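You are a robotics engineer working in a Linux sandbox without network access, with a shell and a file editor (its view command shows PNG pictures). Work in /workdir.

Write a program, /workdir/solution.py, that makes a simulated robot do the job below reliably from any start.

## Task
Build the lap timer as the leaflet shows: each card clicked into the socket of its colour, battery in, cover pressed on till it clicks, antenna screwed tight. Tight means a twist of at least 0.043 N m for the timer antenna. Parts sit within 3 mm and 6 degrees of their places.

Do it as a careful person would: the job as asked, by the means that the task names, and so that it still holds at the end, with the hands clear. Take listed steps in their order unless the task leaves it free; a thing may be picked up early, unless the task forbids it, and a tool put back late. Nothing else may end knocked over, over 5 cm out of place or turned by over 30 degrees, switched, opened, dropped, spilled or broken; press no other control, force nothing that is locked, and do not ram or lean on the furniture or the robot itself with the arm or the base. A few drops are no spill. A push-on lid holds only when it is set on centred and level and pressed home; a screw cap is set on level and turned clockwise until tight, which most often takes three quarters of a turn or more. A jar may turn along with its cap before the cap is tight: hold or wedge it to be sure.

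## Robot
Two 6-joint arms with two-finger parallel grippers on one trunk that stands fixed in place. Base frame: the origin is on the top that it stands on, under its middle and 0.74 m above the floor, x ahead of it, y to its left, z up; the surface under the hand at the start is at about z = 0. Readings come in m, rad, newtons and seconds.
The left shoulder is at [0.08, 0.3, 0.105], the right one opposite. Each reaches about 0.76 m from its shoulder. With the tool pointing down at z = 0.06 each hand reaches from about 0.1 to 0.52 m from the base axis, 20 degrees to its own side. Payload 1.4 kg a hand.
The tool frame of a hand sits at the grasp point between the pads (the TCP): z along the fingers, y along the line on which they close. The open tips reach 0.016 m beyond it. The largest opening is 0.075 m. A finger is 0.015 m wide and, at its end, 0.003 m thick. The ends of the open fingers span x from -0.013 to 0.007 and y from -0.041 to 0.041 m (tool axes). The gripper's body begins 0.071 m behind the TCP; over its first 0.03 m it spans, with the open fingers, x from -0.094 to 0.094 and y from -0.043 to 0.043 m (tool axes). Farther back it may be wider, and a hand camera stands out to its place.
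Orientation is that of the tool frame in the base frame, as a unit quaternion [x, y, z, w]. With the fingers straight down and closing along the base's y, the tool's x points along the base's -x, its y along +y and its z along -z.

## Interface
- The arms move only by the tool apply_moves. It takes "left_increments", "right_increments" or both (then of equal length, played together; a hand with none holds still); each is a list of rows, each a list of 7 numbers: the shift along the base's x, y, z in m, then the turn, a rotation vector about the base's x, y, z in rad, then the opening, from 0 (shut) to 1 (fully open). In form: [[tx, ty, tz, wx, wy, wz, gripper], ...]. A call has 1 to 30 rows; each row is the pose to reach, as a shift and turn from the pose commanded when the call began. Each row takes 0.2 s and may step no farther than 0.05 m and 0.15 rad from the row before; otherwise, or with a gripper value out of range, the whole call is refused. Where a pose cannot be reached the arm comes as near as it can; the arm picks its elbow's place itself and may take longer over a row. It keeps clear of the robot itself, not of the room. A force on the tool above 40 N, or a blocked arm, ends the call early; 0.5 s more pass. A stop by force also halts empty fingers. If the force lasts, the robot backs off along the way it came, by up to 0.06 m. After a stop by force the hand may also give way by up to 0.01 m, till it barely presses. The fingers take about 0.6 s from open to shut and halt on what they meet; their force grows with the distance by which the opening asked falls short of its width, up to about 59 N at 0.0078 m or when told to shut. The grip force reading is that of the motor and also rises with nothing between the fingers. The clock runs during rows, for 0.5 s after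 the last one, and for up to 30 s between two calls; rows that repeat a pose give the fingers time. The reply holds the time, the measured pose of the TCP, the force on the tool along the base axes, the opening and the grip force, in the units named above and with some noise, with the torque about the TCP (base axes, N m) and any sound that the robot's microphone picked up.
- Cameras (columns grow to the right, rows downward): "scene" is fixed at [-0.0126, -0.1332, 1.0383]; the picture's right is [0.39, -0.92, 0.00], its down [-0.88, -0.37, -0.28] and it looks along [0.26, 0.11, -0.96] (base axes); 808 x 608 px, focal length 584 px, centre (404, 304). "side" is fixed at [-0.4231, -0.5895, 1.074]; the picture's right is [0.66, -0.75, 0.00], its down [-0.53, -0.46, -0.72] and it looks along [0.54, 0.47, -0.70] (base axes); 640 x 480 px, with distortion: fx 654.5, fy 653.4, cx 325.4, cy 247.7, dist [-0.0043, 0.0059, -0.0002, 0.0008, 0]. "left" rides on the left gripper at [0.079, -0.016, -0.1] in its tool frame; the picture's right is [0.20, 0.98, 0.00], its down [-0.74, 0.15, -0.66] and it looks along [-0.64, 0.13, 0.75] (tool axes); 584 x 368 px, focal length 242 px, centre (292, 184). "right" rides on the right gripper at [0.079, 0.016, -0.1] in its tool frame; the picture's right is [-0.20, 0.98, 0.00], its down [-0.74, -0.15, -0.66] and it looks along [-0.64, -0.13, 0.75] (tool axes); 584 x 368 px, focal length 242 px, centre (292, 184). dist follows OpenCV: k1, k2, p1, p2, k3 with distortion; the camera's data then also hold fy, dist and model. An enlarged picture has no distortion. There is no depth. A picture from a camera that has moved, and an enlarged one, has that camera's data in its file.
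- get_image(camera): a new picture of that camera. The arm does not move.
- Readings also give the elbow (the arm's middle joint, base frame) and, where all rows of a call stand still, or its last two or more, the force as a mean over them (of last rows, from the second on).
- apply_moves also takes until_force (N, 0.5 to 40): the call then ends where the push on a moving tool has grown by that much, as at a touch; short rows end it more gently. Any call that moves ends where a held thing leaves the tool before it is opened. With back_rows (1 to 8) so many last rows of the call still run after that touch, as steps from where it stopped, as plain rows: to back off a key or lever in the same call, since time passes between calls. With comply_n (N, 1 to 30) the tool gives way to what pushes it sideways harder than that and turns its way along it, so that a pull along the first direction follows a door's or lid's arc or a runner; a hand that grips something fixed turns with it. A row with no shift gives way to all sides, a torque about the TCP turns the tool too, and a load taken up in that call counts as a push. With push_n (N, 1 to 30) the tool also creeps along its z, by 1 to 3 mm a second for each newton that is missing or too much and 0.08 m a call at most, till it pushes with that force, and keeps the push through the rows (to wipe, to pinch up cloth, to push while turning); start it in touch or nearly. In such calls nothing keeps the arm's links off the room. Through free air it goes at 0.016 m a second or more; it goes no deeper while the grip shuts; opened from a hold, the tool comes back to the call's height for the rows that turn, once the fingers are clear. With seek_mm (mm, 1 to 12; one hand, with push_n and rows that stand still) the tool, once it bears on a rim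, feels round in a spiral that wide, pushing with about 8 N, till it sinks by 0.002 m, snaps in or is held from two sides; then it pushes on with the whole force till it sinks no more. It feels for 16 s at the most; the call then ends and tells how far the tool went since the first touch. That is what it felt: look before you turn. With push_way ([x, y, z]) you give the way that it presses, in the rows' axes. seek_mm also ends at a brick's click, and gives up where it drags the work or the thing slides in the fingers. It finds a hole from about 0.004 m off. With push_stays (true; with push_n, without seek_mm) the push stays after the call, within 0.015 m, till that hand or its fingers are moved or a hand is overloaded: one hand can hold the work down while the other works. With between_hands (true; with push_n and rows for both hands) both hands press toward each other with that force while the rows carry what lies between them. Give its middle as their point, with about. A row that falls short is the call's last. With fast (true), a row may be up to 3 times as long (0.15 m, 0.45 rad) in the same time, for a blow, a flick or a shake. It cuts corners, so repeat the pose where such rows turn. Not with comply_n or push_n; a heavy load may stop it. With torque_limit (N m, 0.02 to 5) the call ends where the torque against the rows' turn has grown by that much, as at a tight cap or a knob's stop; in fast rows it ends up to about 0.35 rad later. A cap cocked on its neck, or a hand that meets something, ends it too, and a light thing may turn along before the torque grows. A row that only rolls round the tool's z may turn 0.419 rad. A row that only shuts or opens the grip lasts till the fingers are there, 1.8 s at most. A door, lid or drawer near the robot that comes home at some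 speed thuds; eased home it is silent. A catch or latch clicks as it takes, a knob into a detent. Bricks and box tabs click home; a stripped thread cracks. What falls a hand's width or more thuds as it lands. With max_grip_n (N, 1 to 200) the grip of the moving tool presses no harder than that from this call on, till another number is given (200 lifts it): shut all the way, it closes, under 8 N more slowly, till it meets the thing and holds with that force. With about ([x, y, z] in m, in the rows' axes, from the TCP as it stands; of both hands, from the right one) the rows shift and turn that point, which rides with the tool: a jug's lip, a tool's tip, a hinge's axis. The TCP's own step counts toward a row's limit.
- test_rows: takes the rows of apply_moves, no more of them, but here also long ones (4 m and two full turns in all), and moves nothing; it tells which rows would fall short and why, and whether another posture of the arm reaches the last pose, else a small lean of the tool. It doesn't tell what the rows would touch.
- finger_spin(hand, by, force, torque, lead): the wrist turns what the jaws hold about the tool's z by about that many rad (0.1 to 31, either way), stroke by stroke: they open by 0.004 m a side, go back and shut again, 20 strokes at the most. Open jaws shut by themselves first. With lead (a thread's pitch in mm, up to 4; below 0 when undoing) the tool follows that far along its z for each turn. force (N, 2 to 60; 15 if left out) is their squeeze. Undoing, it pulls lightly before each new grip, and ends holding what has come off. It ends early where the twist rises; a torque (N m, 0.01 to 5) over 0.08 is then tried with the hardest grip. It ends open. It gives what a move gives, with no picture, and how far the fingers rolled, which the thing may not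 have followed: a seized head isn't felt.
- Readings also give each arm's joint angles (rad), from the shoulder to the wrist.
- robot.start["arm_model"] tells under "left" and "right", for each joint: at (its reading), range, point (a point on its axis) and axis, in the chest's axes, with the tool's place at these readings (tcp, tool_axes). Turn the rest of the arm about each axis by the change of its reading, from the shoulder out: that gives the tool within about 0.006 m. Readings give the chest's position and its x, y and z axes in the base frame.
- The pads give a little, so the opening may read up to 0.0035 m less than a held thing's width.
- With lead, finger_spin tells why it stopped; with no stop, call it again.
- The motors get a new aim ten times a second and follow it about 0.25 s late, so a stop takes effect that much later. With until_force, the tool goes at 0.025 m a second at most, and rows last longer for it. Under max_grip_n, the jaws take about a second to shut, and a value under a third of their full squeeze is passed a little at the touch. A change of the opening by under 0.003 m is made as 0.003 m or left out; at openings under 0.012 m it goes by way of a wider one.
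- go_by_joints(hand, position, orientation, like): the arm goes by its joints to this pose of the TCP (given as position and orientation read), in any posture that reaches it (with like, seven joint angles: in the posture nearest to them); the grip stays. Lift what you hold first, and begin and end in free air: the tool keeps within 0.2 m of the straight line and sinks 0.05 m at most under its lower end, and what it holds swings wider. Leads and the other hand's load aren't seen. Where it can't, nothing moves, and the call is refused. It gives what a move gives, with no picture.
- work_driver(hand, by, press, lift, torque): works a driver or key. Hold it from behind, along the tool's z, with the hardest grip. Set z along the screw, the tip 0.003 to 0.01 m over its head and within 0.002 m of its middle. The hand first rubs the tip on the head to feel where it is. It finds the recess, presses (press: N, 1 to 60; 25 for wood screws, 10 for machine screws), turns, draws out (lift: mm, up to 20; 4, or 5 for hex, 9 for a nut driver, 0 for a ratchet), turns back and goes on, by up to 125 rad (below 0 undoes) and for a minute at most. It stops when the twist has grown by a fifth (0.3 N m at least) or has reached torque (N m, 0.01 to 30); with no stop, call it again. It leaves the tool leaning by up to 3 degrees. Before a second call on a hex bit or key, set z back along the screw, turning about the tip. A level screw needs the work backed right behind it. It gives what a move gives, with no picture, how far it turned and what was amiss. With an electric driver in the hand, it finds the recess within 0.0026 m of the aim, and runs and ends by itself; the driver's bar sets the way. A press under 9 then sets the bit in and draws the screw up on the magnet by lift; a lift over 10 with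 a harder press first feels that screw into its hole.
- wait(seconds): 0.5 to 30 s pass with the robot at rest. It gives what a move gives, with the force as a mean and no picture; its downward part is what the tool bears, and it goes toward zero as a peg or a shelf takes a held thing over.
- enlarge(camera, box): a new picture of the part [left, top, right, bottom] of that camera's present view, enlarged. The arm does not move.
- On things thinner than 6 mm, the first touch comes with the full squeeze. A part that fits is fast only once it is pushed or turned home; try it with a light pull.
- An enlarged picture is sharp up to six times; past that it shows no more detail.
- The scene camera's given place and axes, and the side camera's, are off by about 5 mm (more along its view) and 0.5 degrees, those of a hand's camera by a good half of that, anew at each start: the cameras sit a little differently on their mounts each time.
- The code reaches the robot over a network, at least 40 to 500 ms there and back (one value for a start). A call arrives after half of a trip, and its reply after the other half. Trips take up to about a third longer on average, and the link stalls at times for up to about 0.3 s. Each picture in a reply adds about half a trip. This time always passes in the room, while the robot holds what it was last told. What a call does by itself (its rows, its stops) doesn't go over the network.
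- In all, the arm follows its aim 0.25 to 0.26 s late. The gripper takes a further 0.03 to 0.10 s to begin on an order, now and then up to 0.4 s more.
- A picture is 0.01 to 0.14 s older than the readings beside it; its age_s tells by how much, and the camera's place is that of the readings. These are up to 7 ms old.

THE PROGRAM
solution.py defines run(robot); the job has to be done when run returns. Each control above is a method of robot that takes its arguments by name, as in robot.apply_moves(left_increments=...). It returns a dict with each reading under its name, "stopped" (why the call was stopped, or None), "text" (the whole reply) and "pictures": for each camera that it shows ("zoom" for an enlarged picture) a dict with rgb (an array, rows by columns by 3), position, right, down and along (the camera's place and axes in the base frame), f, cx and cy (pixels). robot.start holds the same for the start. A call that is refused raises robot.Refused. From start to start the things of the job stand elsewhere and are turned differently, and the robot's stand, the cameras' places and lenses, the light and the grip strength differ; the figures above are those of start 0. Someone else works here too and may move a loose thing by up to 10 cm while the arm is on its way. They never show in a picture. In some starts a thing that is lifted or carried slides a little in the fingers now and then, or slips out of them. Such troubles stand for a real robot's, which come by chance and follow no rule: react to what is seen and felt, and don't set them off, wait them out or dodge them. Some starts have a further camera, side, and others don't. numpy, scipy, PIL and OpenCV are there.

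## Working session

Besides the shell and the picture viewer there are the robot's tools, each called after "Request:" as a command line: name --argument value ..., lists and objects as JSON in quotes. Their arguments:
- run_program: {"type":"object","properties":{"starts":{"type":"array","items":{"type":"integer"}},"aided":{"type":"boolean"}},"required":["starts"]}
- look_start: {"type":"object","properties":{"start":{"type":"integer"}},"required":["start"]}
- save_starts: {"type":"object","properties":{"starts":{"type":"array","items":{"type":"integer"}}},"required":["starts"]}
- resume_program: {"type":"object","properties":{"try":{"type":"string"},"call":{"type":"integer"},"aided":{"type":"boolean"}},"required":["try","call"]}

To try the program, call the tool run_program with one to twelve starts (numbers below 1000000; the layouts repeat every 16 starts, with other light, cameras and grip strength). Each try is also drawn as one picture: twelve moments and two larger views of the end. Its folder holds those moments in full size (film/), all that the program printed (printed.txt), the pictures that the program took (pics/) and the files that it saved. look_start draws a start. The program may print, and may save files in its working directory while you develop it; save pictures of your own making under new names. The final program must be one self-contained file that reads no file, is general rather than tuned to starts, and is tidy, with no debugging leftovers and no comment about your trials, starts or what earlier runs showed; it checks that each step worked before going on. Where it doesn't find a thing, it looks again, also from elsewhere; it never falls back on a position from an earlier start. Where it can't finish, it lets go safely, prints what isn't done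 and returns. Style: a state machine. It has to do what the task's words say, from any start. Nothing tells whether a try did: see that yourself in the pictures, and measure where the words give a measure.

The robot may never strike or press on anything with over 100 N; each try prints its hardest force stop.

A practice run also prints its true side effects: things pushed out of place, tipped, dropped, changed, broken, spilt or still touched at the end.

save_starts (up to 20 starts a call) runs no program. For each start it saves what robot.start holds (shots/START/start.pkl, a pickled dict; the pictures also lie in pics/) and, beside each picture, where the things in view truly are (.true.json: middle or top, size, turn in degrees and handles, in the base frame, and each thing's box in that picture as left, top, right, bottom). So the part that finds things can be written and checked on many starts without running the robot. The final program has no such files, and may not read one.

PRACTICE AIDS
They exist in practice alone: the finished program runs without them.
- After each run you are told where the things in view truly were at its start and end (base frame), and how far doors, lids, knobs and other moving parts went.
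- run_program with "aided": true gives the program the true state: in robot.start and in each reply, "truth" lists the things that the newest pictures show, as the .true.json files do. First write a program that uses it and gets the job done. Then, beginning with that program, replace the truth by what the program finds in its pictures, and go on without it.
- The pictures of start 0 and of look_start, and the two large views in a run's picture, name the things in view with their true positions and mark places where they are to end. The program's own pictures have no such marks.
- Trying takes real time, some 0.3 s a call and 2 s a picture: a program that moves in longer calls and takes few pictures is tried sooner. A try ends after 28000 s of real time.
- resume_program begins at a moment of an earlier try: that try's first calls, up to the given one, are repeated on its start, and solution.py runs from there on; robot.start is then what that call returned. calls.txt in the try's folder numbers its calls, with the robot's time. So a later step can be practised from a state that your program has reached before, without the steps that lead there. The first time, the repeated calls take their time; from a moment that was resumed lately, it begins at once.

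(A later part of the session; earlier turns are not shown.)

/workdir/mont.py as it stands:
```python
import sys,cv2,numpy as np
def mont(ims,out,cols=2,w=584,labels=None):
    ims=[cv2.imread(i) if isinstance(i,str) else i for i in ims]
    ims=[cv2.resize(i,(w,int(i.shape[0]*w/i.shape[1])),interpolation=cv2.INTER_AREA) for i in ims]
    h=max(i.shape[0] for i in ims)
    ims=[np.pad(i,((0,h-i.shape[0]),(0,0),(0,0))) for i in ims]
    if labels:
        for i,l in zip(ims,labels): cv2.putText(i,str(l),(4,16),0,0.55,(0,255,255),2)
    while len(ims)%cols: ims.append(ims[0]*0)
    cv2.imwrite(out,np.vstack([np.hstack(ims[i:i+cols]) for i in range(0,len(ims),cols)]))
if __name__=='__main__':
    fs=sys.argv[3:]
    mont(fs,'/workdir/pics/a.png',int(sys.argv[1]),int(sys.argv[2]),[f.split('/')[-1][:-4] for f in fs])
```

View /workdir/runs/040_start161/film.png

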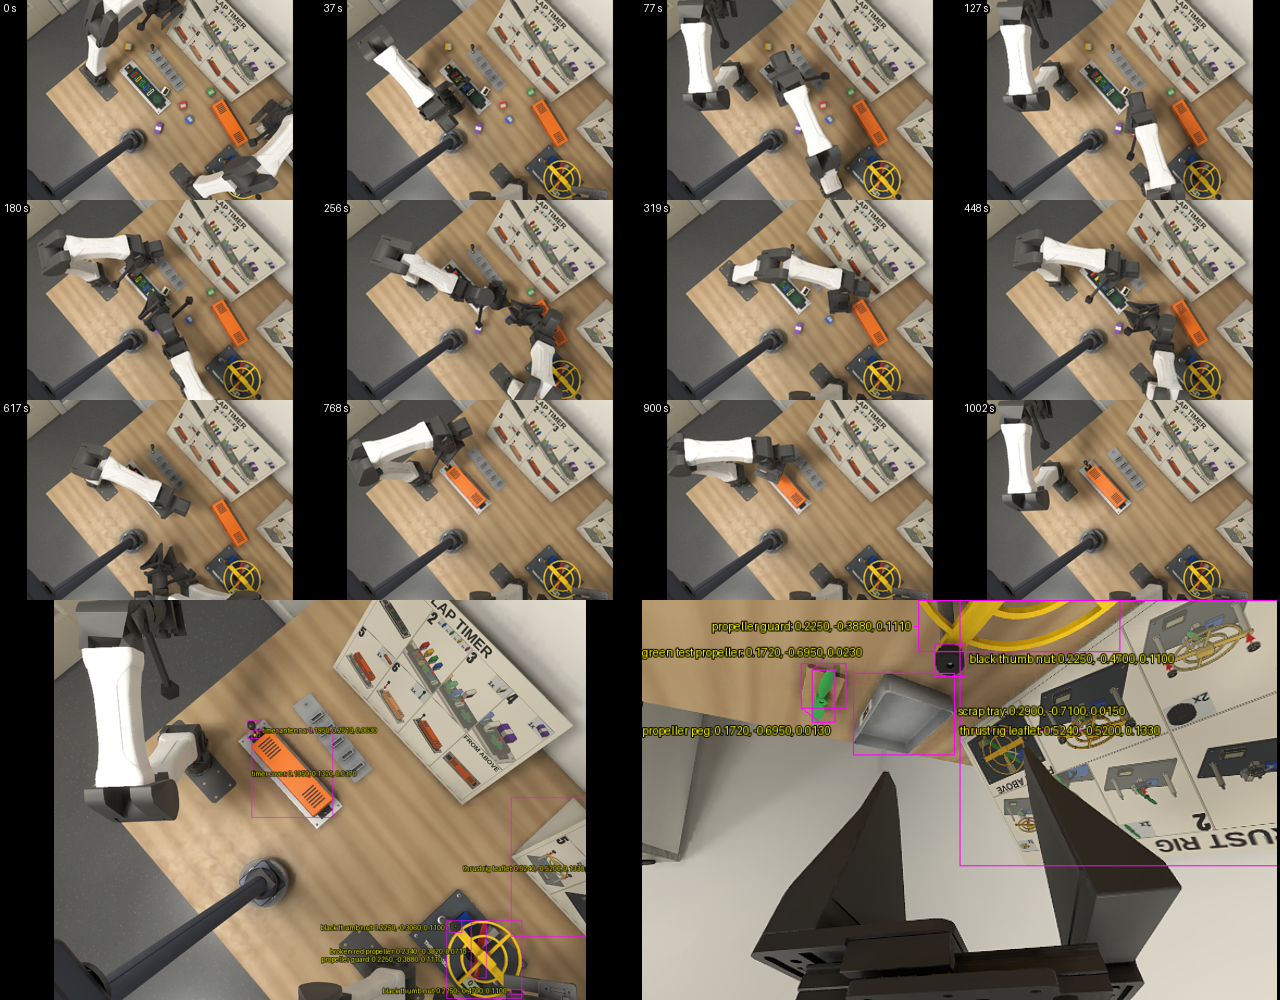

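```bash
cd /workdir; python3 - <<'E'
from PIL import Image, ImageDraw
import glob,os
fs=sorted(glob.glob('runs/040_start161/pics/*_zoom.png'))
fs=[f for f in fs if 400<=int(os.path.basename(f)[:3])<=500]
print([os.path.basename(f)[:3] for f in fs])
fs=fs[:20]
W,H=400,260
im=Image.new('RGB',(W*4,H*5))
for k,f in enumerate(fs):
    a=Image.open(f).convert('RGB'); a.thumbnail((W,H)); ImageDraw.Draw(a).text((3,3),os.path.basename(f)[:3],fill='yellow'); im.paste(a,(k%4*W,k//4*H))
im.save('/tmp/m161.png')
E
cat src/p4*.py
```

```text
['400', '403', '404', '415', '416', '419', '423', '430', '434', '437', '438', '456', '457', '462', '465', '473', '475', '485', '491', '494', '496', '497', '498', '499']
# -------------------------------------------------------------------------------------------- arms

LIMITS = np.array([(-2.583, 3.019), (-1.536, 2.059), (.035, 3.054), (-1.536, 1.536), (.035, 3.107), (-2.059, 2.059)])
STICTION = np.array([4, 10, 9, 4, 6, 6]) * 1e-3  # how far each joint trails its aim, rad
REST = np.array([-.8, -.6, 1.9, 1.2, 1.57, 0])
FULL_OPENING = 75 * MM
ELBOW_ROOM = 32 * MM  # the robot keeps its arms about this far apart by itself
TIPS = 16  # mm from the tool's origin to the fingertips


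class Trouble(Exception):
    """A step did not work out."""


class Blocked(Trouble):
    """A hand met something before it got where it should."""


@functools.lru_cache(64)
def hand_balls(width, sign):
    """Balls (x, y, z, radius) that fill the hand, in the tool frame."""
    balls = [(x, y * max(25, width / 2 / MM + 8), -86, 22) for x in (-75, -45, -15) for y in (-1, 0, 1)]
    balls += [(-44, 0, -125, 38), (-44, 0, -170, 38),
              (92, -16 * sign, -106, 22), (55, -10 * sign, -108, 14), (22, -5 * sign, -108, 14)]
    for z in (14.5, 11, 7, 3, -1, -5, -10, -16, -24, -34, -50):
        back, front, thick = (np.interp(z, (-68, -40, -10, 14.5), edge)
                              for edge in ((-88, -53, -24.3, -6), (11, 9.2, 8.3, 7.5), (28, 17, 6.4, 3)))
        balls += [(x, side * (width / MM + thick) / 2, z, thick / 2) for side in (1, -1)
                  for x in np.linspace(back + thick / 2, front - thick / 2, 4)]
    return np.array(balls) * MM


def surface(thing):
    """Points all over a thing's blocks, in its own frame."""
    return np.array([point for spans in thing.blocks for point in itertools.product(
        *(np.linspace(*span, 2 + int(np.ptp(span) / (20 * MM))) for span in spans))])


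def around(thing, things):
    """The other things whose places are known."""
    return [other for other in things if other is not thing and other.pose is not None]


def gaps_to_things(balls, things):
    """How near the balls come to each of the things, up to 0.1 m."""
    gaps, balls = [], balls.reshape(-1, 4)
    for thing in things:
        local, low, high = carry(inv(thing.pose), balls[:, :3]), thing.blocks[..., 0], thing.blocks[..., 1]
        near = np.all((local > thing.low - .1) & (local < thing.high + .1), 1)
        outside = np.maximum(low[:, None] - local[near], local[near] - high[:, None])
        gaps.append(np.min(np.linalg.norm(np.maximum(outside, 0), axis=-1) + np.minimum(outside.max(-1), 0) - balls[near, 3], initial=.1))
    return gaps


def as_balls(points):
    return np.pad(points, ((0, 0), (0, 1)))


def gap_between(these, those):
    """The least gap between two sets of balls, posture by posture."""
    a, b = these[..., :3], np.swapaxes(those[..., :3], 1, 2)
    squares = np.sum(a ** 2, 2, keepdims=True) - 2 * a @ b + np.sum(b ** 2, 1, keepdims=True)
    return (np.sqrt(np.maximum(squares, 0)) - these[..., 3:] - those[:, None, :, 3]).min()


class Arm:
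    """One arm. Joint angles are in terms of its readings. Poses are true ones, through the joints' offsets and
    a correction: that of its stand, or one that its camera has found for the place where the hand is at work."""

    def __init__(self, robot, side, things):
        self.robot, self.side, self.things = robot, side, things
        self.sign = 1 if side == 'left' else -1
        self.other, self.rng = None, np.random.default_rng(0)
        self.offsets, self.stand, self.correction = np.zeros(6), np.eye(4), np.eye(4)
        self.held, self.in_hand, self.held_width = None, None, 0
        self.read(robot.start)
        self.mount = inv(self.forward(self.joints)) @ camera_pose(robot.start['pictures'][side])
        self.aim, self.opening, self.adrift, self.heard = self.joints, FULL_OPENING, True, ''

    # Kinematics

    def links(self, q):
        q = np.moveaxis(q, -1, 0)
        upper = shift(60, 300 * self.sign, 105) @ turn(Z, -self.sign * q[0]) @ shift(20) @ turn(Y, q[1])
        fore = upper @ shift(z=264) @ turn(Y, q[2])
        wrist = fore @ shift(-60, 0, 245) @ turn(Y, q[3])
        cuff = wrist @ shift(z=73.9) @ turn(X, -self.sign * (q[4] - np.pi / 2))
        return upper, fore, wrist, cuff @ turn(Z, -self.sign * q[5]) @ shift(44, 0, 166.3)

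    def forward(self, q):
        return self.links(q)[-1]

    def inverse(self, pose):
        cuff = pose[:3, 3] - pose[:3, :3] @ (44 * MM, 0, 166.3 * MM) - (.06, .3 * self.sign, .105)
        swing = np.arctan2(cuff[Y], cuff[X])
        axes = turn(Z, -swing) @ pose
        pitch, yaw = np.arctan2(axes[X, Z], axes[Z, Z]) % (2 * np.pi), np.arcsin(np.clip(-axes[Y, Z], -1, 1))
        axes = turn(X, -yaw) @ turn(Y, -pitch) @ axes
        out, up = np.hypot(*cuff[:2]) - .02 - .0739 * np.sin(pitch), cuff[Z] - .0739 * np.cos(pitch)
        upper, fore = .264, np.hypot(.06, .245)
        cosine = (out ** 2 + up ** 2 - upper ** 2 - fore ** 2) / (2 * upper * fore)
        bend = np.arccos(np.clip(cosine, -1, 1))
        shoulder = np.arctan2(out, up) - np.arctan2(fore * np.sin(bend), upper + fore * np.cos(bend))
        elbow = bend + np.arctan2(.06, .245) if cosine < .97 else np.nan
        return np.array([-self.sign * swing, shoulder, elbow, pitch - shoulder - elbow,
                         np.pi / 2 - self.sign * yaw, -self.sign * np.arctan2(axes[Y, X], axes[X, X])])

    def solve(self, poses, spare=.05):
        """Joint angles for true poses, or None if one is out of reach."""
        found = []
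        for pose in poses:
            found.append(self.inverse(inv(self.correction) @ pose) - self.offsets)
            if not self.spare(found[-1]) >= spare:
                return None
        return np.array(found)

    @staticmethod
    def spare(q):
        return np.minimum(q - LIMITS[:, 0], LIMITS[:, 1] - q).min()

    @property
    def tool(self):
        return self.correction @ self.forward(self.joints + self.offsets)

    # Keeping clear

    def balls(self, qs, opening=None):
        """Balls (x, y, z, radius), for each posture, that fill the hand with its load, the forearm and the upper arm."""
        upper, fore, wrist, tool = self.correction @ np.array(self.links(np.atleast_2d(qs) + self.offsets))
        hand = hand_balls(opening or self.opening or self.width, self.sign)
        if self.held:
            hand = np.vstack([hand, as_balls(carry(self.in_hand, surface(self.held)))])
        groups = ([(tool, hand)],
                  [(wrist, [(0, 0, z, .046) for z in (0, .04, .074)]),
                   (fore, [(0, 0, 0, .055)] + [(-.06, 0, z, .042) for z in (.04, .09, .14, .19)])],
                  [(upper, [(0, 0, 0, .05)] + [(-.02, 0, z, .046) for z in (.05, .09, .13, .17, .21)])])
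        return [np.concatenate([np.dstack([carry(link, np.array(balls)[:, :3]), np.tile(np.array(balls)[:, 3], (len(link), 1))])
                                for link, balls in group], 1) for group in groups]

    def gaps(self, qs, opening=None, ignore=(), alone=False):
        """The least gaps, over some postures, to each thing, the bench, the arm itself and the other arm, which
        is at rest if this one works alone. The bench counts as deeper than it is, the other arm as thicker."""
        hand, forearm, upper_arm = self.balls(qs, opening)
        balls = np.hstack([hand, forearm])
        things = [thing for thing in self.things
                  if thing.pose is not None and thing not in (self.held, self.other.held, *ignore)]
        to_other = gap_between(balls, np.hstack(self.other.balls(REST if alone else self.other.joints))) - ELBOW_ROOM
        return np.r_[gaps_to_things(balls, things), (balls[..., Z] - balls[..., 3]).min() + 4 * MM, gap_between(hand, upper_arm), to_other]

    def clearance(self, qs, **options):
        return self.gaps(qs, **options).min()

    def spaced(self, way, step, angle=.12):
        """Postures along a chain of them, at most a step and an angle of the tool apart."""
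        postures = []
        for a, b in zip(way, way[1:]):
            shares = np.linspace(0, 1, 25)
            tools = self.forward(a + shares[:, None] * (b - a))
            lengths = np.linalg.norm(np.diff(tools[:, :3, 3], axis=0), axis=1) / step
            angles = np.linalg.norm(np.diff(tools[:, :3, :3], axis=0), axis=(1, 2)) / np.sqrt(2) / angle
            effort = np.r_[0, np.cumsum(np.max([lengths, angles, np.full(24, np.abs(b - a).max() / 24 / .15)], 0) + 1e-6)]
            marks = np.linspace(0, effort[-1], int(effort[-1]) + 2)[1:]
            postures += list(a + np.interp(marks, effort, shares)[:, None] * (b - a))
        return np.array(postures)

    def route(self, goal):
        """A chain of postures to the goal that keeps clear of everything known."""
        start, rng = self.joints, self.rng
        at_ends = self.gaps([start, goal]) - MM
        need = np.minimum(at_ends, np.r_[np.full(len(at_ends) - 3, 20), 45, 10, 20] * MM)
        if np.any(self.gaps(goal) < np.r_[np.zeros(len(need) - 1), -ELBOW_ROOM] + MM):
            raise Trouble(f'the {self.side} hand has no room where it should go')
        for attempt in range(600):
            shares = [[]] + [[.5], [.05], [.95], [.1, .9], [.3, .7]] * 120
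            spread = .05 + attempt / 900
            bias = np.array([0, -1, 0, 0, 0, 0]) * spread
            stops = [np.clip(start + share * (goal - start) + bias + rng.normal(0, spread, 6) * (.7, .6, .6, .6, .4, .4),
                             LIMITS[:, 0] + .05, LIMITS[:, 1] - .05) for share in shares[attempt]]
            way = [start, *stops, goal]
            if all(np.all(self.gaps(self.spaced(way, *fineness)) >= need) for fineness in ((.06, .5), (.01, .1))):
                return way
        raise Trouble(f'there is no free way for the {self.side} hand')

    # Moving

    def read(self, reply):
        self.reply = reply
        pose = frame(Rotation.from_quat(reply[f'{self.side}_orientation']).as_matrix(), reply[f'{self.side}_position'])
        self.joints, self.width = self.inverse(pose), reply[f'{self.side}_width']

    def take(self, reply, freely=True):
        """Takes in a reply, and tells why the arm stopped early, if it did. Unless it ran freely, its aim is no
        longer known exactly."""
        self.read(reply)
        self.heard += ''.join(line for line in reply['text'].splitlines() if line.startswith('heard'))
        stopped = reply['stopped'] or ('out of reach' if 'out of reach' in reply['text'] else None)
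        if stopped or not freely:
            self.aim, self.adrift = self.joints, True
        if self.held and self.opening == 0 and self.width < min(self.held_width - 5 * MM, self.held_width / 2):
            part, self.held = self.held, None
            part.lose(self.tool)
            raise Trouble(f'the {part.name} slipped from the {self.side} hand')
        return stopped

    @property
    def clicked(self):
        """Whether something has been heard to click home, and not to come out again."""
        return max(self.heard.rfind('snap'), self.heard.rfind('click')) > self.heard.rfind('pop')

    def rows(self, qs, opening):
        origin = self.forward(self.aim)
        return {f'{self.side}_increments': [
            [*(pose[:3, 3] - origin[:3, 3]).tolist(), *Rotation.from_matrix(pose[:3, :3] @ origin[:3, :3].T).as_rotvec().tolist(),
             float(min(opening / FULL_OPENING, 1))] for pose in self.forward(np.array(qs))]}

    def meets_body(self, qs, opening):
        """Whether the robot would refuse any of these postures for being too near its own body. That may stay
        open, if it refuses the direct way to them already. It judges by the fingers as they stand."""
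        if self.width > opening + 3 * MM:
            self.grip(opening)
        lead_up = list(self.spaced([self.aim, qs[0]], .15, .5)[:-1])
        text = self.robot.test_rows(**self.rows(lead_up + list(qs), opening))['text']
        short = re.search(r'short: row ([\d, ]+)\(.*body', text)
        refused = [int(row) - len(lead_up) for row in short[1].split(',')] if short else []
        return any(row > 0 for row in refused) and (0 not in refused or 'no clear posture' in text)

    def play(self, qs, **options):
        """Runs through postures as rows. Tells why it stopped early, if it did."""
        for first in range(0, len(qs), 30):
            batch = qs[first:first + 30]
            reply = self.robot.apply_moves(**self.rows(batch, self.opening), **options)
            self.aim = batch[-1]
            stopped = self.take(reply, freely='push_n' not in options)
            if stopped:
                return stopped
        return None

    def grip(self, opening, **options):
        self.opening = opening
        self.play([self.aim] * (7 if opening == 0 else 2), **options)

    def push(self, force, rows=10):
        """Bears straight down."""
        self.play([self.aim] * rows, push_n=force, push_way=[0, 0, -1])

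    def ease_off(self):
        """Takes a push off, which would otherwise drive the hand on as it lets go."""
        self.push(1, rows=6)
        self.regain_aim()

    def regain_aim(self):
        """Makes the aim known again by sending the arm to where it is."""
        q = np.clip(self.joints, LIMITS[:, 0] + .02, LIMITS[:, 1] - .02)
        pose = self.forward(q)
        with contextlib.suppress(self.robot.Refused):
            if self.adrift:
                self.take(self.robot.go_by_joints(hand=self.side, position=pose[:3, 3].tolist(), like=np.insert(q, 2, 0).tolist(),
                                                  orientation=Rotation.from_matrix(pose[:3, :3]).as_quat().tolist()))
                self.aim, self.adrift = q, False

    def travel(self, goal):
        """Goes to a posture through free air."""
        for _ in range(3):
            self.regain_aim()
            stopped = self.play(self.spaced([self.aim] + self.route(goal)[1:], .025 if self.held else .04))
            if stopped not in (None, 'out of reach'):
                raise Trouble(f'the {self.side} arm was stopped: {stopped}')
            if np.abs(self.joints - goal).max() < .05:
                return
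            self.adrift = True
        raise Trouble(f'the {self.side} arm did not get where it should')

    def rest(self, swing=REST[0]):
        """Folds up out of the way."""
        goal = np.r_[swing, REST[1:]]
        if np.abs(self.joints - goal).max() > .05:
            self.travel(goal)
        self.correction = self.stand

    def line(self, start, target, step):
        distance, angle = apart(start, target)
        count = int(max(distance, .1 * angle) / step) + 1
        qs = self.solve([blend(start, target, k / count) for k in range(1, count + 1)], spare=.005)
        if qs is None:
            raise Trouble(f'the {self.side} hand cannot reach')
        return qs

    def glide(self, *targets, step=8 * MM, boldness=.7):
        """Goes straight from pose to pose, each joint's aim running ahead by what its friction holds back."""
        joints, aims = self.joints, [self.aim]
        for start, target in zip((self.tool, *targets), targets):
            qs = self.line(start, target, step)
            way, lead, joints = qs[-1] - joints, aims[-1] - joints, qs[-1]
            wanted = np.sign(way) * np.clip(lead * np.sign(way), boldness * STICTION, 2 * STICTION)
            qs = np.where(np.abs(way) > .0015, qs + wanted, qs - way + .3 * np.clip(lead, -STICTION, STICTION))
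            aims += [*self.spaced([aims[-1], qs[0]], .04), *qs[1:]]
        return self.play(aims[1:])

    def settle(self, target, tolerance=MM, point=np.eye(4)):
        """Glides, less boldly each time, until the readings put a point of the tool within the tolerance."""
        for boldness in np.geomspace(.7, .15, 8):
            distance, angle = apart(self.tool @ point, target @ point)
            if distance < tolerance and angle < tolerance / (60 * MM):
                return
            stopped = self.glide(target, boldness=boldness)
            if stopped not in (None, 'out of reach'):
                raise Trouble(f'the {self.side} hand was stopped: {stopped}')
            tolerance *= 1.08
        if apart(self.tool, target)[0] > 4 * MM:
            raise Blocked(f'the {self.side} hand is blocked')
```

View /tmp/m161.png

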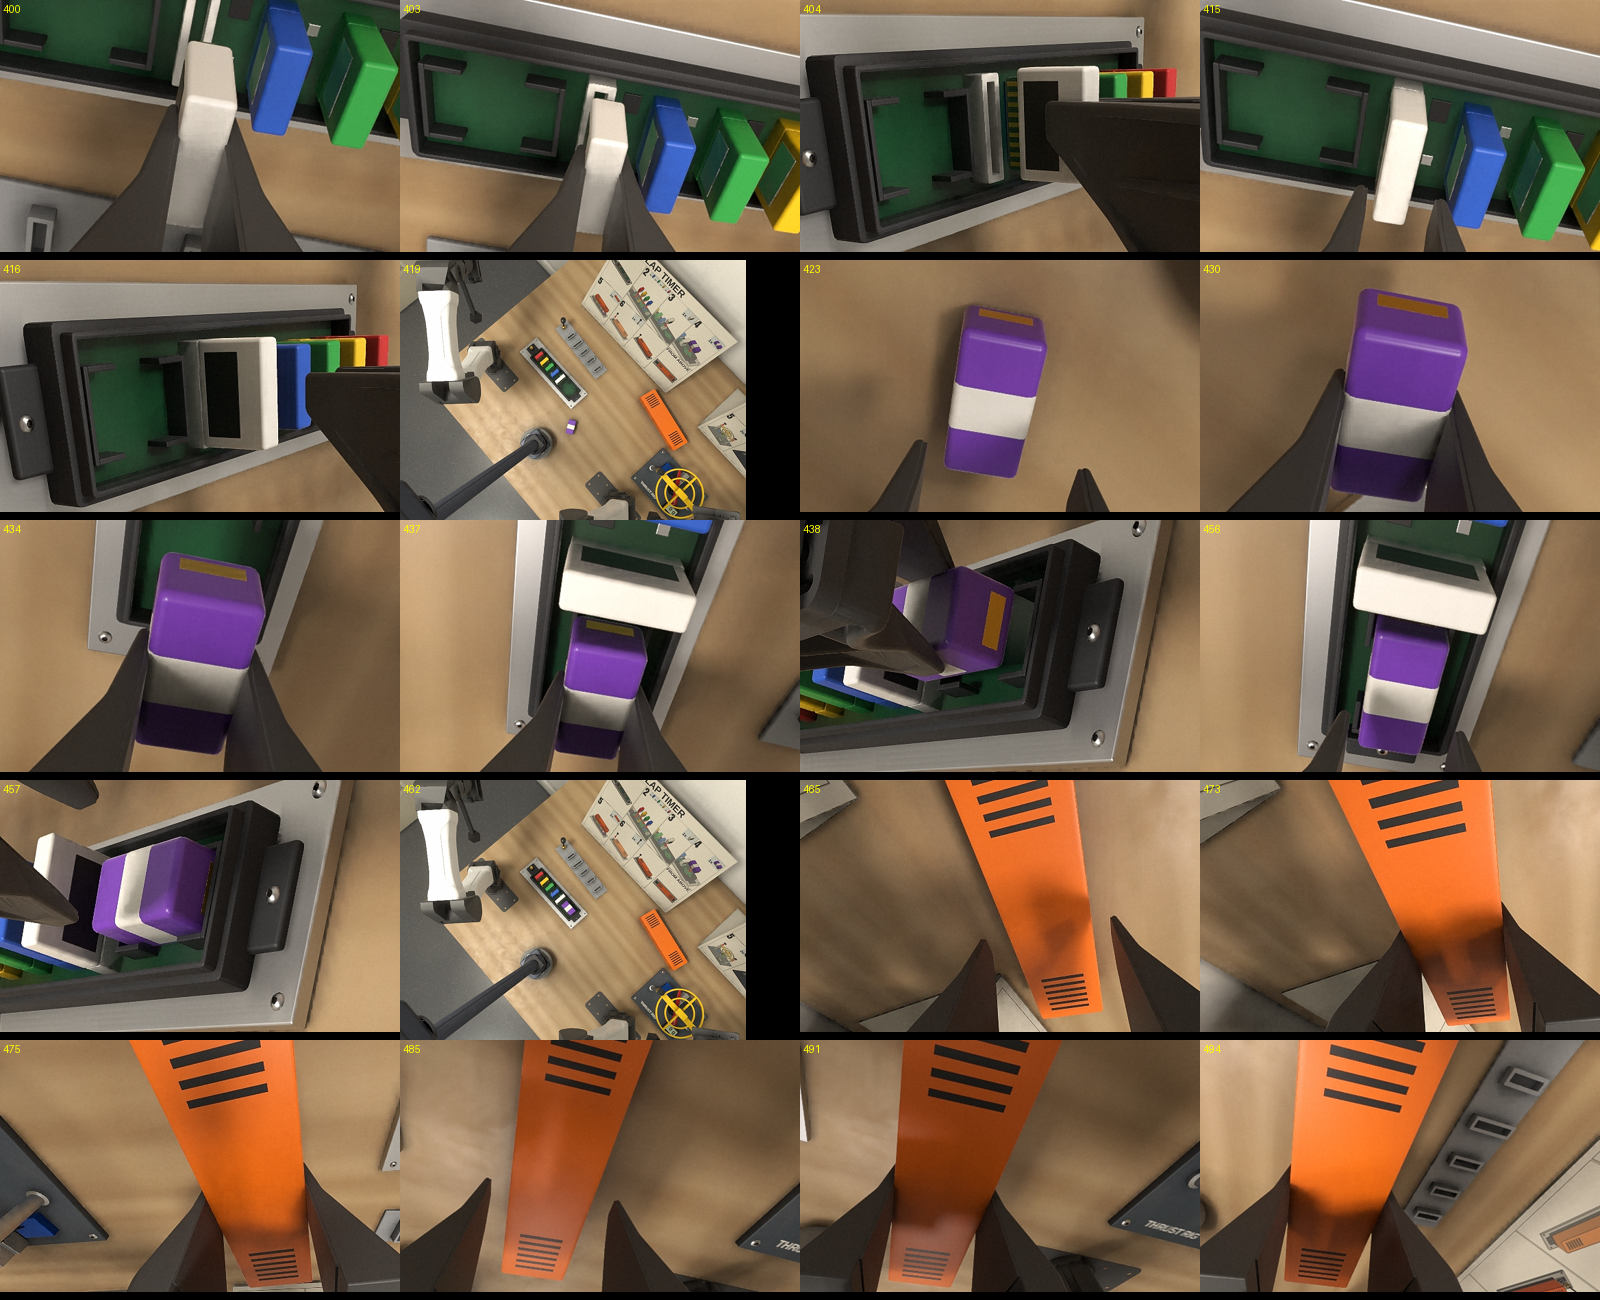

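```bash
cd /workdir; cat runs/040_start167/printed.txt; sed -n '195,300p' runs/040_start167/calls.txt | cut -c1-170; cat dev/load.py; cat dev/debug.py | head -120
```

```text
Trying again, as the left arm was stopped: stopped in row 8 (left hand): the held thing left the tool; the commanded pose is now the measured one.
Trying again, as the green card slipped from the left hand.
Trying again, as the green card is not in sight.
Trying again, as the green card is not in sight.
Trying again, as no hand can get at the green card.
Not fitted: green card, blue card, white card, battery, cover, antenna.
195 356.8 s enlarge
196 362.5 s enlarge
197 368.1 s enlarge
198 373.8 s enlarge
199 377.6 s apply_moves
200 380.5 s apply_moves
201 380.9 s enlarge
202 382.3 s enlarge
203 388.2 s enlarge
204 393.6 s enlarge
205 399.3 s enlarge
206 400.6 s enlarge
207 406.4 s enlarge
208 413.0 s enlarge
209 421.5 s apply_moves
210 425.6 s apply_moves
211 425.9 s enlarge
212 427.3 s enlarge
213 432.3 s enlarge
214 437.9 s enlarge
215 449.2 s apply_moves
216 450.6 s apply_moves
217 450.9 s enlarge
218 452.6 s enlarge
219 457.5 s enlarge
220 462.4 s enlarge
221 472.6 s apply_moves
222 473.0 s enlarge
223 474.6 s enlarge
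224 482.2 s enlarge
225 487.6 s enlarge
226 496.0 s apply_moves
227 496.4 s enlarge
228 498.0 s enlarge
229 502.1 s enlarge
230 505.8 s enlarge
231 512.1 s apply_moves
232 512.5 s enlarge
233 513.7 s enlarge
234 518.9 s enlarge
235 524.4 s enlarge
236 532.9 s apply_moves
237 533.2 s enlarge
238 534.7 s enlarge
239 540.2 s enlarge
240 546.3 s enlarge
241 558.3 s apply_moves
242 558.7 s enlarge
243 559.8 s enlarge
244 566.4 s enlarge
245 571.2 s enlarge
246 583.2 s apply_moves
247 586.7 s apply_moves
248 587.1 s enlarge
249 594.6 s apply_moves
250 595.8 s apply_moves
251 596.3 s enlarge
252 597.7 s enlarge
253 602.3 s enlarge
254 607.3 s enlarge
255 615.9 s apply_moves
256 622.9 s apply_moves
257 624.2 s apply_moves
258 624.6 s enlarge
259 626.4 s enlarge
260 631.6 s enlarge
261 637.5 s enlarge
262 649.4 s apply_moves
263 649.8 s enlarge
264 655.0 s apply_moves
265 655.3 s enlarge
266 659.7 s apply_moves
267 660.0 s enlarge
268 661.2 s enlarge
269 666.4 s enlarge
270 671.3 s enlarge
271 676.6 s enlarge
272 680.0 s apply_moves
273 683.1 s apply_moves
274 683.5 s enlarge
275 684.8 s enlarge
276 689.3 s enlarge
277 694.1 s enlarge
278 699.4 s enlarge
279 700.6 s enlarge
280 707.7 s enlarge
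281 715.4 s enlarge
282 726.8 s apply_moves
283 729.3 s apply_moves
284 729.7 s enlarge
285 731.0 s enlarge
286 736.2 s enlarge
287 742.5 s enlarge
288 753.1 s apply_moves
289 753.5 s enlarge
290 755.0 s enlarge
291 760.6 s enlarge
292 767.3 s enlarge
293 779.8 s apply_moves
294 780.2 s enlarge
295 782.1 s enlarge
296 788.8 s enlarge
297 796.0 s enlarge
298 804.5 s apply_moves
299 804.9 s enlarge
300 807.7 s apply_moves
import sys,pickle,time; sys.path.append('/workdir')
from mont import mont
import glob
for f in sorted(glob.glob('/workdir/src/p*.py')): exec(compile(open(f).read(),f,'exec'))
np.set_printoptions(precision=4,suppress=True,linewidth=200)
def draw(view,shape,pose,im=None,others=()):
    if im is None: im=np.clip(view.rgb,0,255).astype(np.uint8)[...,::-1].copy()
    placed=inv(view.pose)@pose; pts=shape.outline(inv(placed)[:3,3])[0]; seen=carry(placed,pts)
    keep=view.uncovered(seen,others)
    e=measure_edges(view,shape,pose,1*MM,others)
    if e is None: return im
    for u,o,k,s in zip(view.pixel(seen[keep]),*e[1:]):
        cv2.circle(im,tuple(int(a) for a in (u-.5)*16),12,(255,255,0) if k>.15 and abs(o)<max(1.2,.35*MM*s) else (255,0,255),-1,cv2.LINE_AA,4)
    return im


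# ---- development hooks (not part of the final program)
import pickle, time, os, sys
np.set_printoptions(precision=3, suppress=True, linewidth=200)
DBG = dict(n=0, log=open('log.txt', 'w'), robot=None, clock=0, keep=[])
SKIP = ()
LIMIT = 2500
FORCED = ()
TOPPLED = (1, 4, 6, 8, 12, 14, 18)
TOPPLE = False
RESUME = None
STOP = None
DROPS = 0
PROBE = None
NO_SIDE = .5
def log(*a):
    print(*a, file=DBG['log'], flush=True)
def six(p): return (untwist(p) / np.repeat([MM, DEG], 3)).round(1)
_View = View.__init__
def _view_init(self, picture, gains, pose, screens=(), balls=np.zeros((0, 4))):
    _View(self, picture, gains, pose, screens, balls)
    DBG['n'] += 1; self.id = DBG['n']
    cv2.imwrite(f'v{self.id:03d}.png', picture['rgb'][..., ::-1])
    pickle.dump(dict(pic={k: v for k, v in picture.items() if k != 'rgb'}, gains=gains, pose=pose, balls=balls, hands=[(a.width, a.tool) for a in DBG['job'].arms], screens=[(p, m) for s, p, m in screens]), open(f'v{self.id:03d}.pkl', 'wb'))
    watchdog()
View.__init__ = _view_init
class Overtime(BaseException): pass
def watchdog():
    if time.time() - DBG['t0'] > LIMIT or DBG['clock'] > 6000: raise Overtime()
_fit = fit
def fit(views, shape, guess, doubt, reach=6, others=(), enough=.85):
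    t = time.time(); r = _fit(views, shape, guess, doubt, reach, others, enough)
    names = {id(t.shape): t.name for t in DBG['job'].things}
    DBG['keep'].append(dict(views=[(v.id, v.pose, bool(v.screens)) for v in views], name=names.get(id(shape), 'other'), guess=guess, freedom=doubt, reach=reach, others=[(names[id(s)], p) for s, p in others], result=tuple(r)))
    log(f'      fit#{len(DBG["keep"]) - 1}', [v.id for v in views], names.get(id(shape), 'other'), 'q %.2f n %d' % r[1:], 'moved', six(inv(guess) @ r.pose), 'at', (r.pose[:3, 3] * 1000).round(1), '%.1fs' % (time.time() - t))
    return r
_take = Arm.take
def _take2(self, reply, freely=True):
    DBG['clock'] = reply['clock']; watchdog()
    notes = [l for l in reply['text'].split('\n') if l and not l.startswith(('left_', 'right_', 'chest', 'clock', 'stops so far')) and 'stops so far' not in l and 'joints allow' not in l]
    if notes or reply['stopped']: log('    note', self.side, reply['clock'], notes, reply['stopped'])
    return _take(self, reply, freely)
Arm.take = _take2
_play = Arm.play
def _play2(self, qs, **o):
    DBG.setdefault('plays', []).append(dict(side=self.side, clock=DBG['clock'], qs=np.array(qs), start=self.joints, other=self.other.joints, offsets=self.offsets, correction=self.correction, things=[(t.name, t.pose) for t in self.things], held=self.held and (self.held.name, self.in_hand), opening=self.opening))
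    if DROPS and self.held and self.opening == 0 and not o and len(qs) >= 4 and DBG['state'] in ('GRASP', 'LAY_DOWN', 'HAND_OVER', 'ALIGN') and self.held.name not in DBG['dropped']:
        hit = np.nonzero(DBG['rng'].random(len(qs)) < DROPS * (1 if self.held.kind == 'card' else 2.5))[0]
        if len(hit) and np.abs(qs[-1] - qs[0]).max() > .02:
            DBG['dropped'].add(self.held.name); _play(self, qs[:hit[0] + 1])
            log('  FORCED DROP', self.held.name, DBG['state'], ((self.tool @ self.in_hand)[:3, 3] * 1000).round())
            self.opening = self.held_width + 12 * MM; _play(self, [self.aim] * 2); self.opening = 0
            return _play(self, [self.aim] * 7, max_grip_n=10)
    return _play(self, qs, **o)
Arm.play = _play2
_grip = Arm.grip
def _grip2(self, opening, **o):
    _grip(self, opening, **o); log('    grip', self.side, opening, '->', self.width, self.reply[self.side + '_grip_force'])
Arm.grip = _grip2
_meets = Arm.meets_body
def _meets2(self, qs, opening):
    r = _meets(self, qs, opening); t = self.forward(qs[3])
    if r: log('      refused', self.side, t[:3, 3], t[:3, X].round(1), t[:3, Z].round(1), self.forward(qs[-1])[:3, 3])
    return r
Arm.meets_body = _meets2
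_best = Planner.best_grip
def _best2(self, part):
    g = _best(self, part); log('    grip plan', g.arm.side, 'score %.1f' % g.score, 'direct', g.direct, 'open', round(g.opening, 3), 'tilt %.0f' % (np.arccos(min(1, -g.tool[2, 2])) / DEG), g.tool[:3, 3], g.tool[:3, X].round(1), g.sweep); return g
Planner.best_grip = _best2
for _s in State:
    if hasattr(Job, _s.name.lower()):
        def _wrap(f, name):
            def g(self):
                log(f'{name} {self.part.name if self.part else ""} call={DBG["calls"]} t={DBG["clock"]:.0f} real={time.time() - DBG["t0"]:.0f}')
                DBG['state'] = name
                if STOP and STOP(self, name): raise Overtime()
                dump(self, name)
                try: r = f(self)
                except Exception as e: log('  !!', repr(e)); raise
                if name == 'CALIBRATE': log('  offsets', [((a.offsets / DEG).round(1), six(a.stand)) for a in self.arms], 'timer', six(self.timer.pose))
                if name in ('SURVEY', 'SCOUT'): log('  rig %.2f things' % self.eyes.rig_score, [(t.name, None if t.pose is None else (t.pose[:3, 3] * 1000).round().astype(int).tolist() + [round(heading(t.pose, Z) / DEG)]) for t in self.things])
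                return r
            return g
        setattr(Job, _s.name.lower(), _wrap(getattr(Job, _s.name.lower()), _s.name))
def where(tag):
    job = DBG['job']; left = job.left
    if job.seat is not None and left.in_hand is not None and DBG['state'] in 'INSERT TUCK PRESS TAMP SET_ON SCREW UNSCREW':
        log('   ', tag, six(inv(job.seat) @ left.tool @ left.in_hand), left.reply['left_force'], left.reply['left_torque'], left.width)
def after(cls, name):
    f = getattr(cls, name)
    def g(self, *a, **k):
        r = f(self, *a, **k); where(name + (' %s' % a[0] if name == 'push' else '')); return r
    setattr(cls, name, g)
after(Arm, 'push'); after(Arm, 'ease_off'); after(Job, 'spin'); after(Job, 'has_entered'); after(Job, 'sight_held')
_mat = Eyes.measure_at_timer
def _mat2(self, part, guess):
    r = _mat(self, part, guess)
    if DBG['state'] == 'CHECK': log('   check %.2f' % r.quality, six(inv(guess) @ r.pose))
    return r
Eyes.measure_at_timer = _mat2
_align = Job.align
def _align2(self):
    if TOPPLE and self.part.kind == 'antenna' and not DBG['dropped']:
        DBG['dropped'].add('antenna'); rng, left = DBG['rng'], self.left
        for _ in range(200):
            pose = left.tool @ left.in_hand; share, a = rng.uniform(.3, .8), rng.uniform(-np.pi, np.pi)
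            place = pose[:3, 3] * (1 - share) + share * (self.timer.pose @ self.part.seats[0])[:3, 3]; place[Z] = .085
            tool = frame(origin=place) @ turn(Z, a) @ turn(X, 20 * DEG) @ turn(Z, -a) @ frame(pose[:3, :3]) @ inv(left.in_hand)
            qs = left.solve([tool])
            if qs is not None and left.clearance(qs) > 5 * MM: break
        left.travel(qs[0]); log('  FORCED TOPPLE', place, round(a / DEG))
        left.opening = 40 * MM; _play(left, [left.aim] * 3); left.opening = 0; _play(left, [left.aim] * 7, max_grip_n=10)
    return _align(self)
Job.align = _align2
ARM = 'offsets stand correction mount in_hand held_width aim opening adrift heard joints width reply'.split()
def dump(job, name):
    d = dict(state=name, clock=DBG['clock'], part=job.part and job.part.name, seat=job.seat, rolled=job.rolled, failed=job.failed and job.failed.name,
             grip=job.grip and tuple(job.grip._replace(arm=job.grip.arm.side)),
             arms=[({k: getattr(a, k) for k in ARM}, a.held and a.held.name) for a in job.arms],
```

```bash
cd /workdir; python3 - <<'E'
from PIL import Image, ImageDraw
import glob,os
fs=sorted(glob.glob('runs/040_start167/pics/*_zoom.png'))
fs=[f for f in fs if 205<=int(os.path.basename(f)[:3])<=300]
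print([os.path.basename(f)[:3] for f in fs])
fs=fs[:36]
W,H=300,210
im=Image.new('RGB',(W*6,H*6))
for k,f in enumerate(fs):
    a=Image.open(f).convert('RGB'); a.thumbnail((W,H)); ImageDraw.Draw(a).text((3,3),os.path.basename(f)[:3],fill='yellow'); im.paste(a,(k%6*W,k//6*H))
im.save('/tmp/m167.png')
E
nproc; cat dev/show.py; cat build.sh
```

```text
['205', '208', '223', '230', '231', '232', '233', '235', '238', '239', '240', '242', '243', '244', '245', '246', '250', '251', '252', '253', '257', '258', '259', '260', '263', '264', '265', '266', '269', '270', '271', '272', '274', '275', '277', '278', '280', '281', '282', '283', '286', '287', '288', '289', '293', '296', '297', '298', '299']
2
# usage: show.py run fit#... : draws fits on their views
exec(open('/workdir/dev/load.py').read())
SH={t.name:t.shape for t in [make_rig(),make_timer(),make_holder(),make_battery(),make_cover(),make_antenna(None)]+[make_card(c) for c in CARD_COLOURS]}
def loadview(run,vid,pose=None):
    d=pickle.load(open(f'{run}/v{vid:03d}.pkl','rb')); pic=dict(d['pic'],rgb=cv2.imread(f'{run}/v{vid:03d}.png')[...,::-1])
    scr=[]
    if d['screens']:
        for p,m in d['screens']:
            w=min(d['hands'],key=lambda h:apart(inv(d['pose'])@h[1],p)[0])[0]; scr.append((hand_shape(w),p,m))
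    return View(pic,d['gains'],d['pose'] if pose is None else pose,scr,d.get('balls',np.zeros((0,4))))
def loadfit(run,k):
    f=pickle.load(open(f'{run}/fits.pkl','rb'))[k]
    return f,[loadview(run,v,p) for v,p,_ in f['views']]
if __name__=='__main__':
    run=glob.glob('/workdir/runs/*'+sys.argv[1])[-1]; ims=[]
    for k in sys.argv[2:]:
        if k[0]=='v': ims.append(cv2.imread(f'{run}/v{int(k[1:]):03d}.png')); continue
        f,views=loadfit(run,int(k))
        for v in views: ims.append(draw(v,SH[f['name']],f['result'][0],others=[(SH[n],p) for n,p in f['others']]))
    mont(ims,'/workdir/pics/a.png',min(len(ims),2) if len(ims)<5 else 3,584 if len(ims)<5 else 480)
#!/bin/sh
cd /workdir; cat src/p*.py > solution.py; [ "$1" = final ] || cat dev/debug.py >> solution.py; python3 -m py_compile solution.py && wc -l solution.py
```

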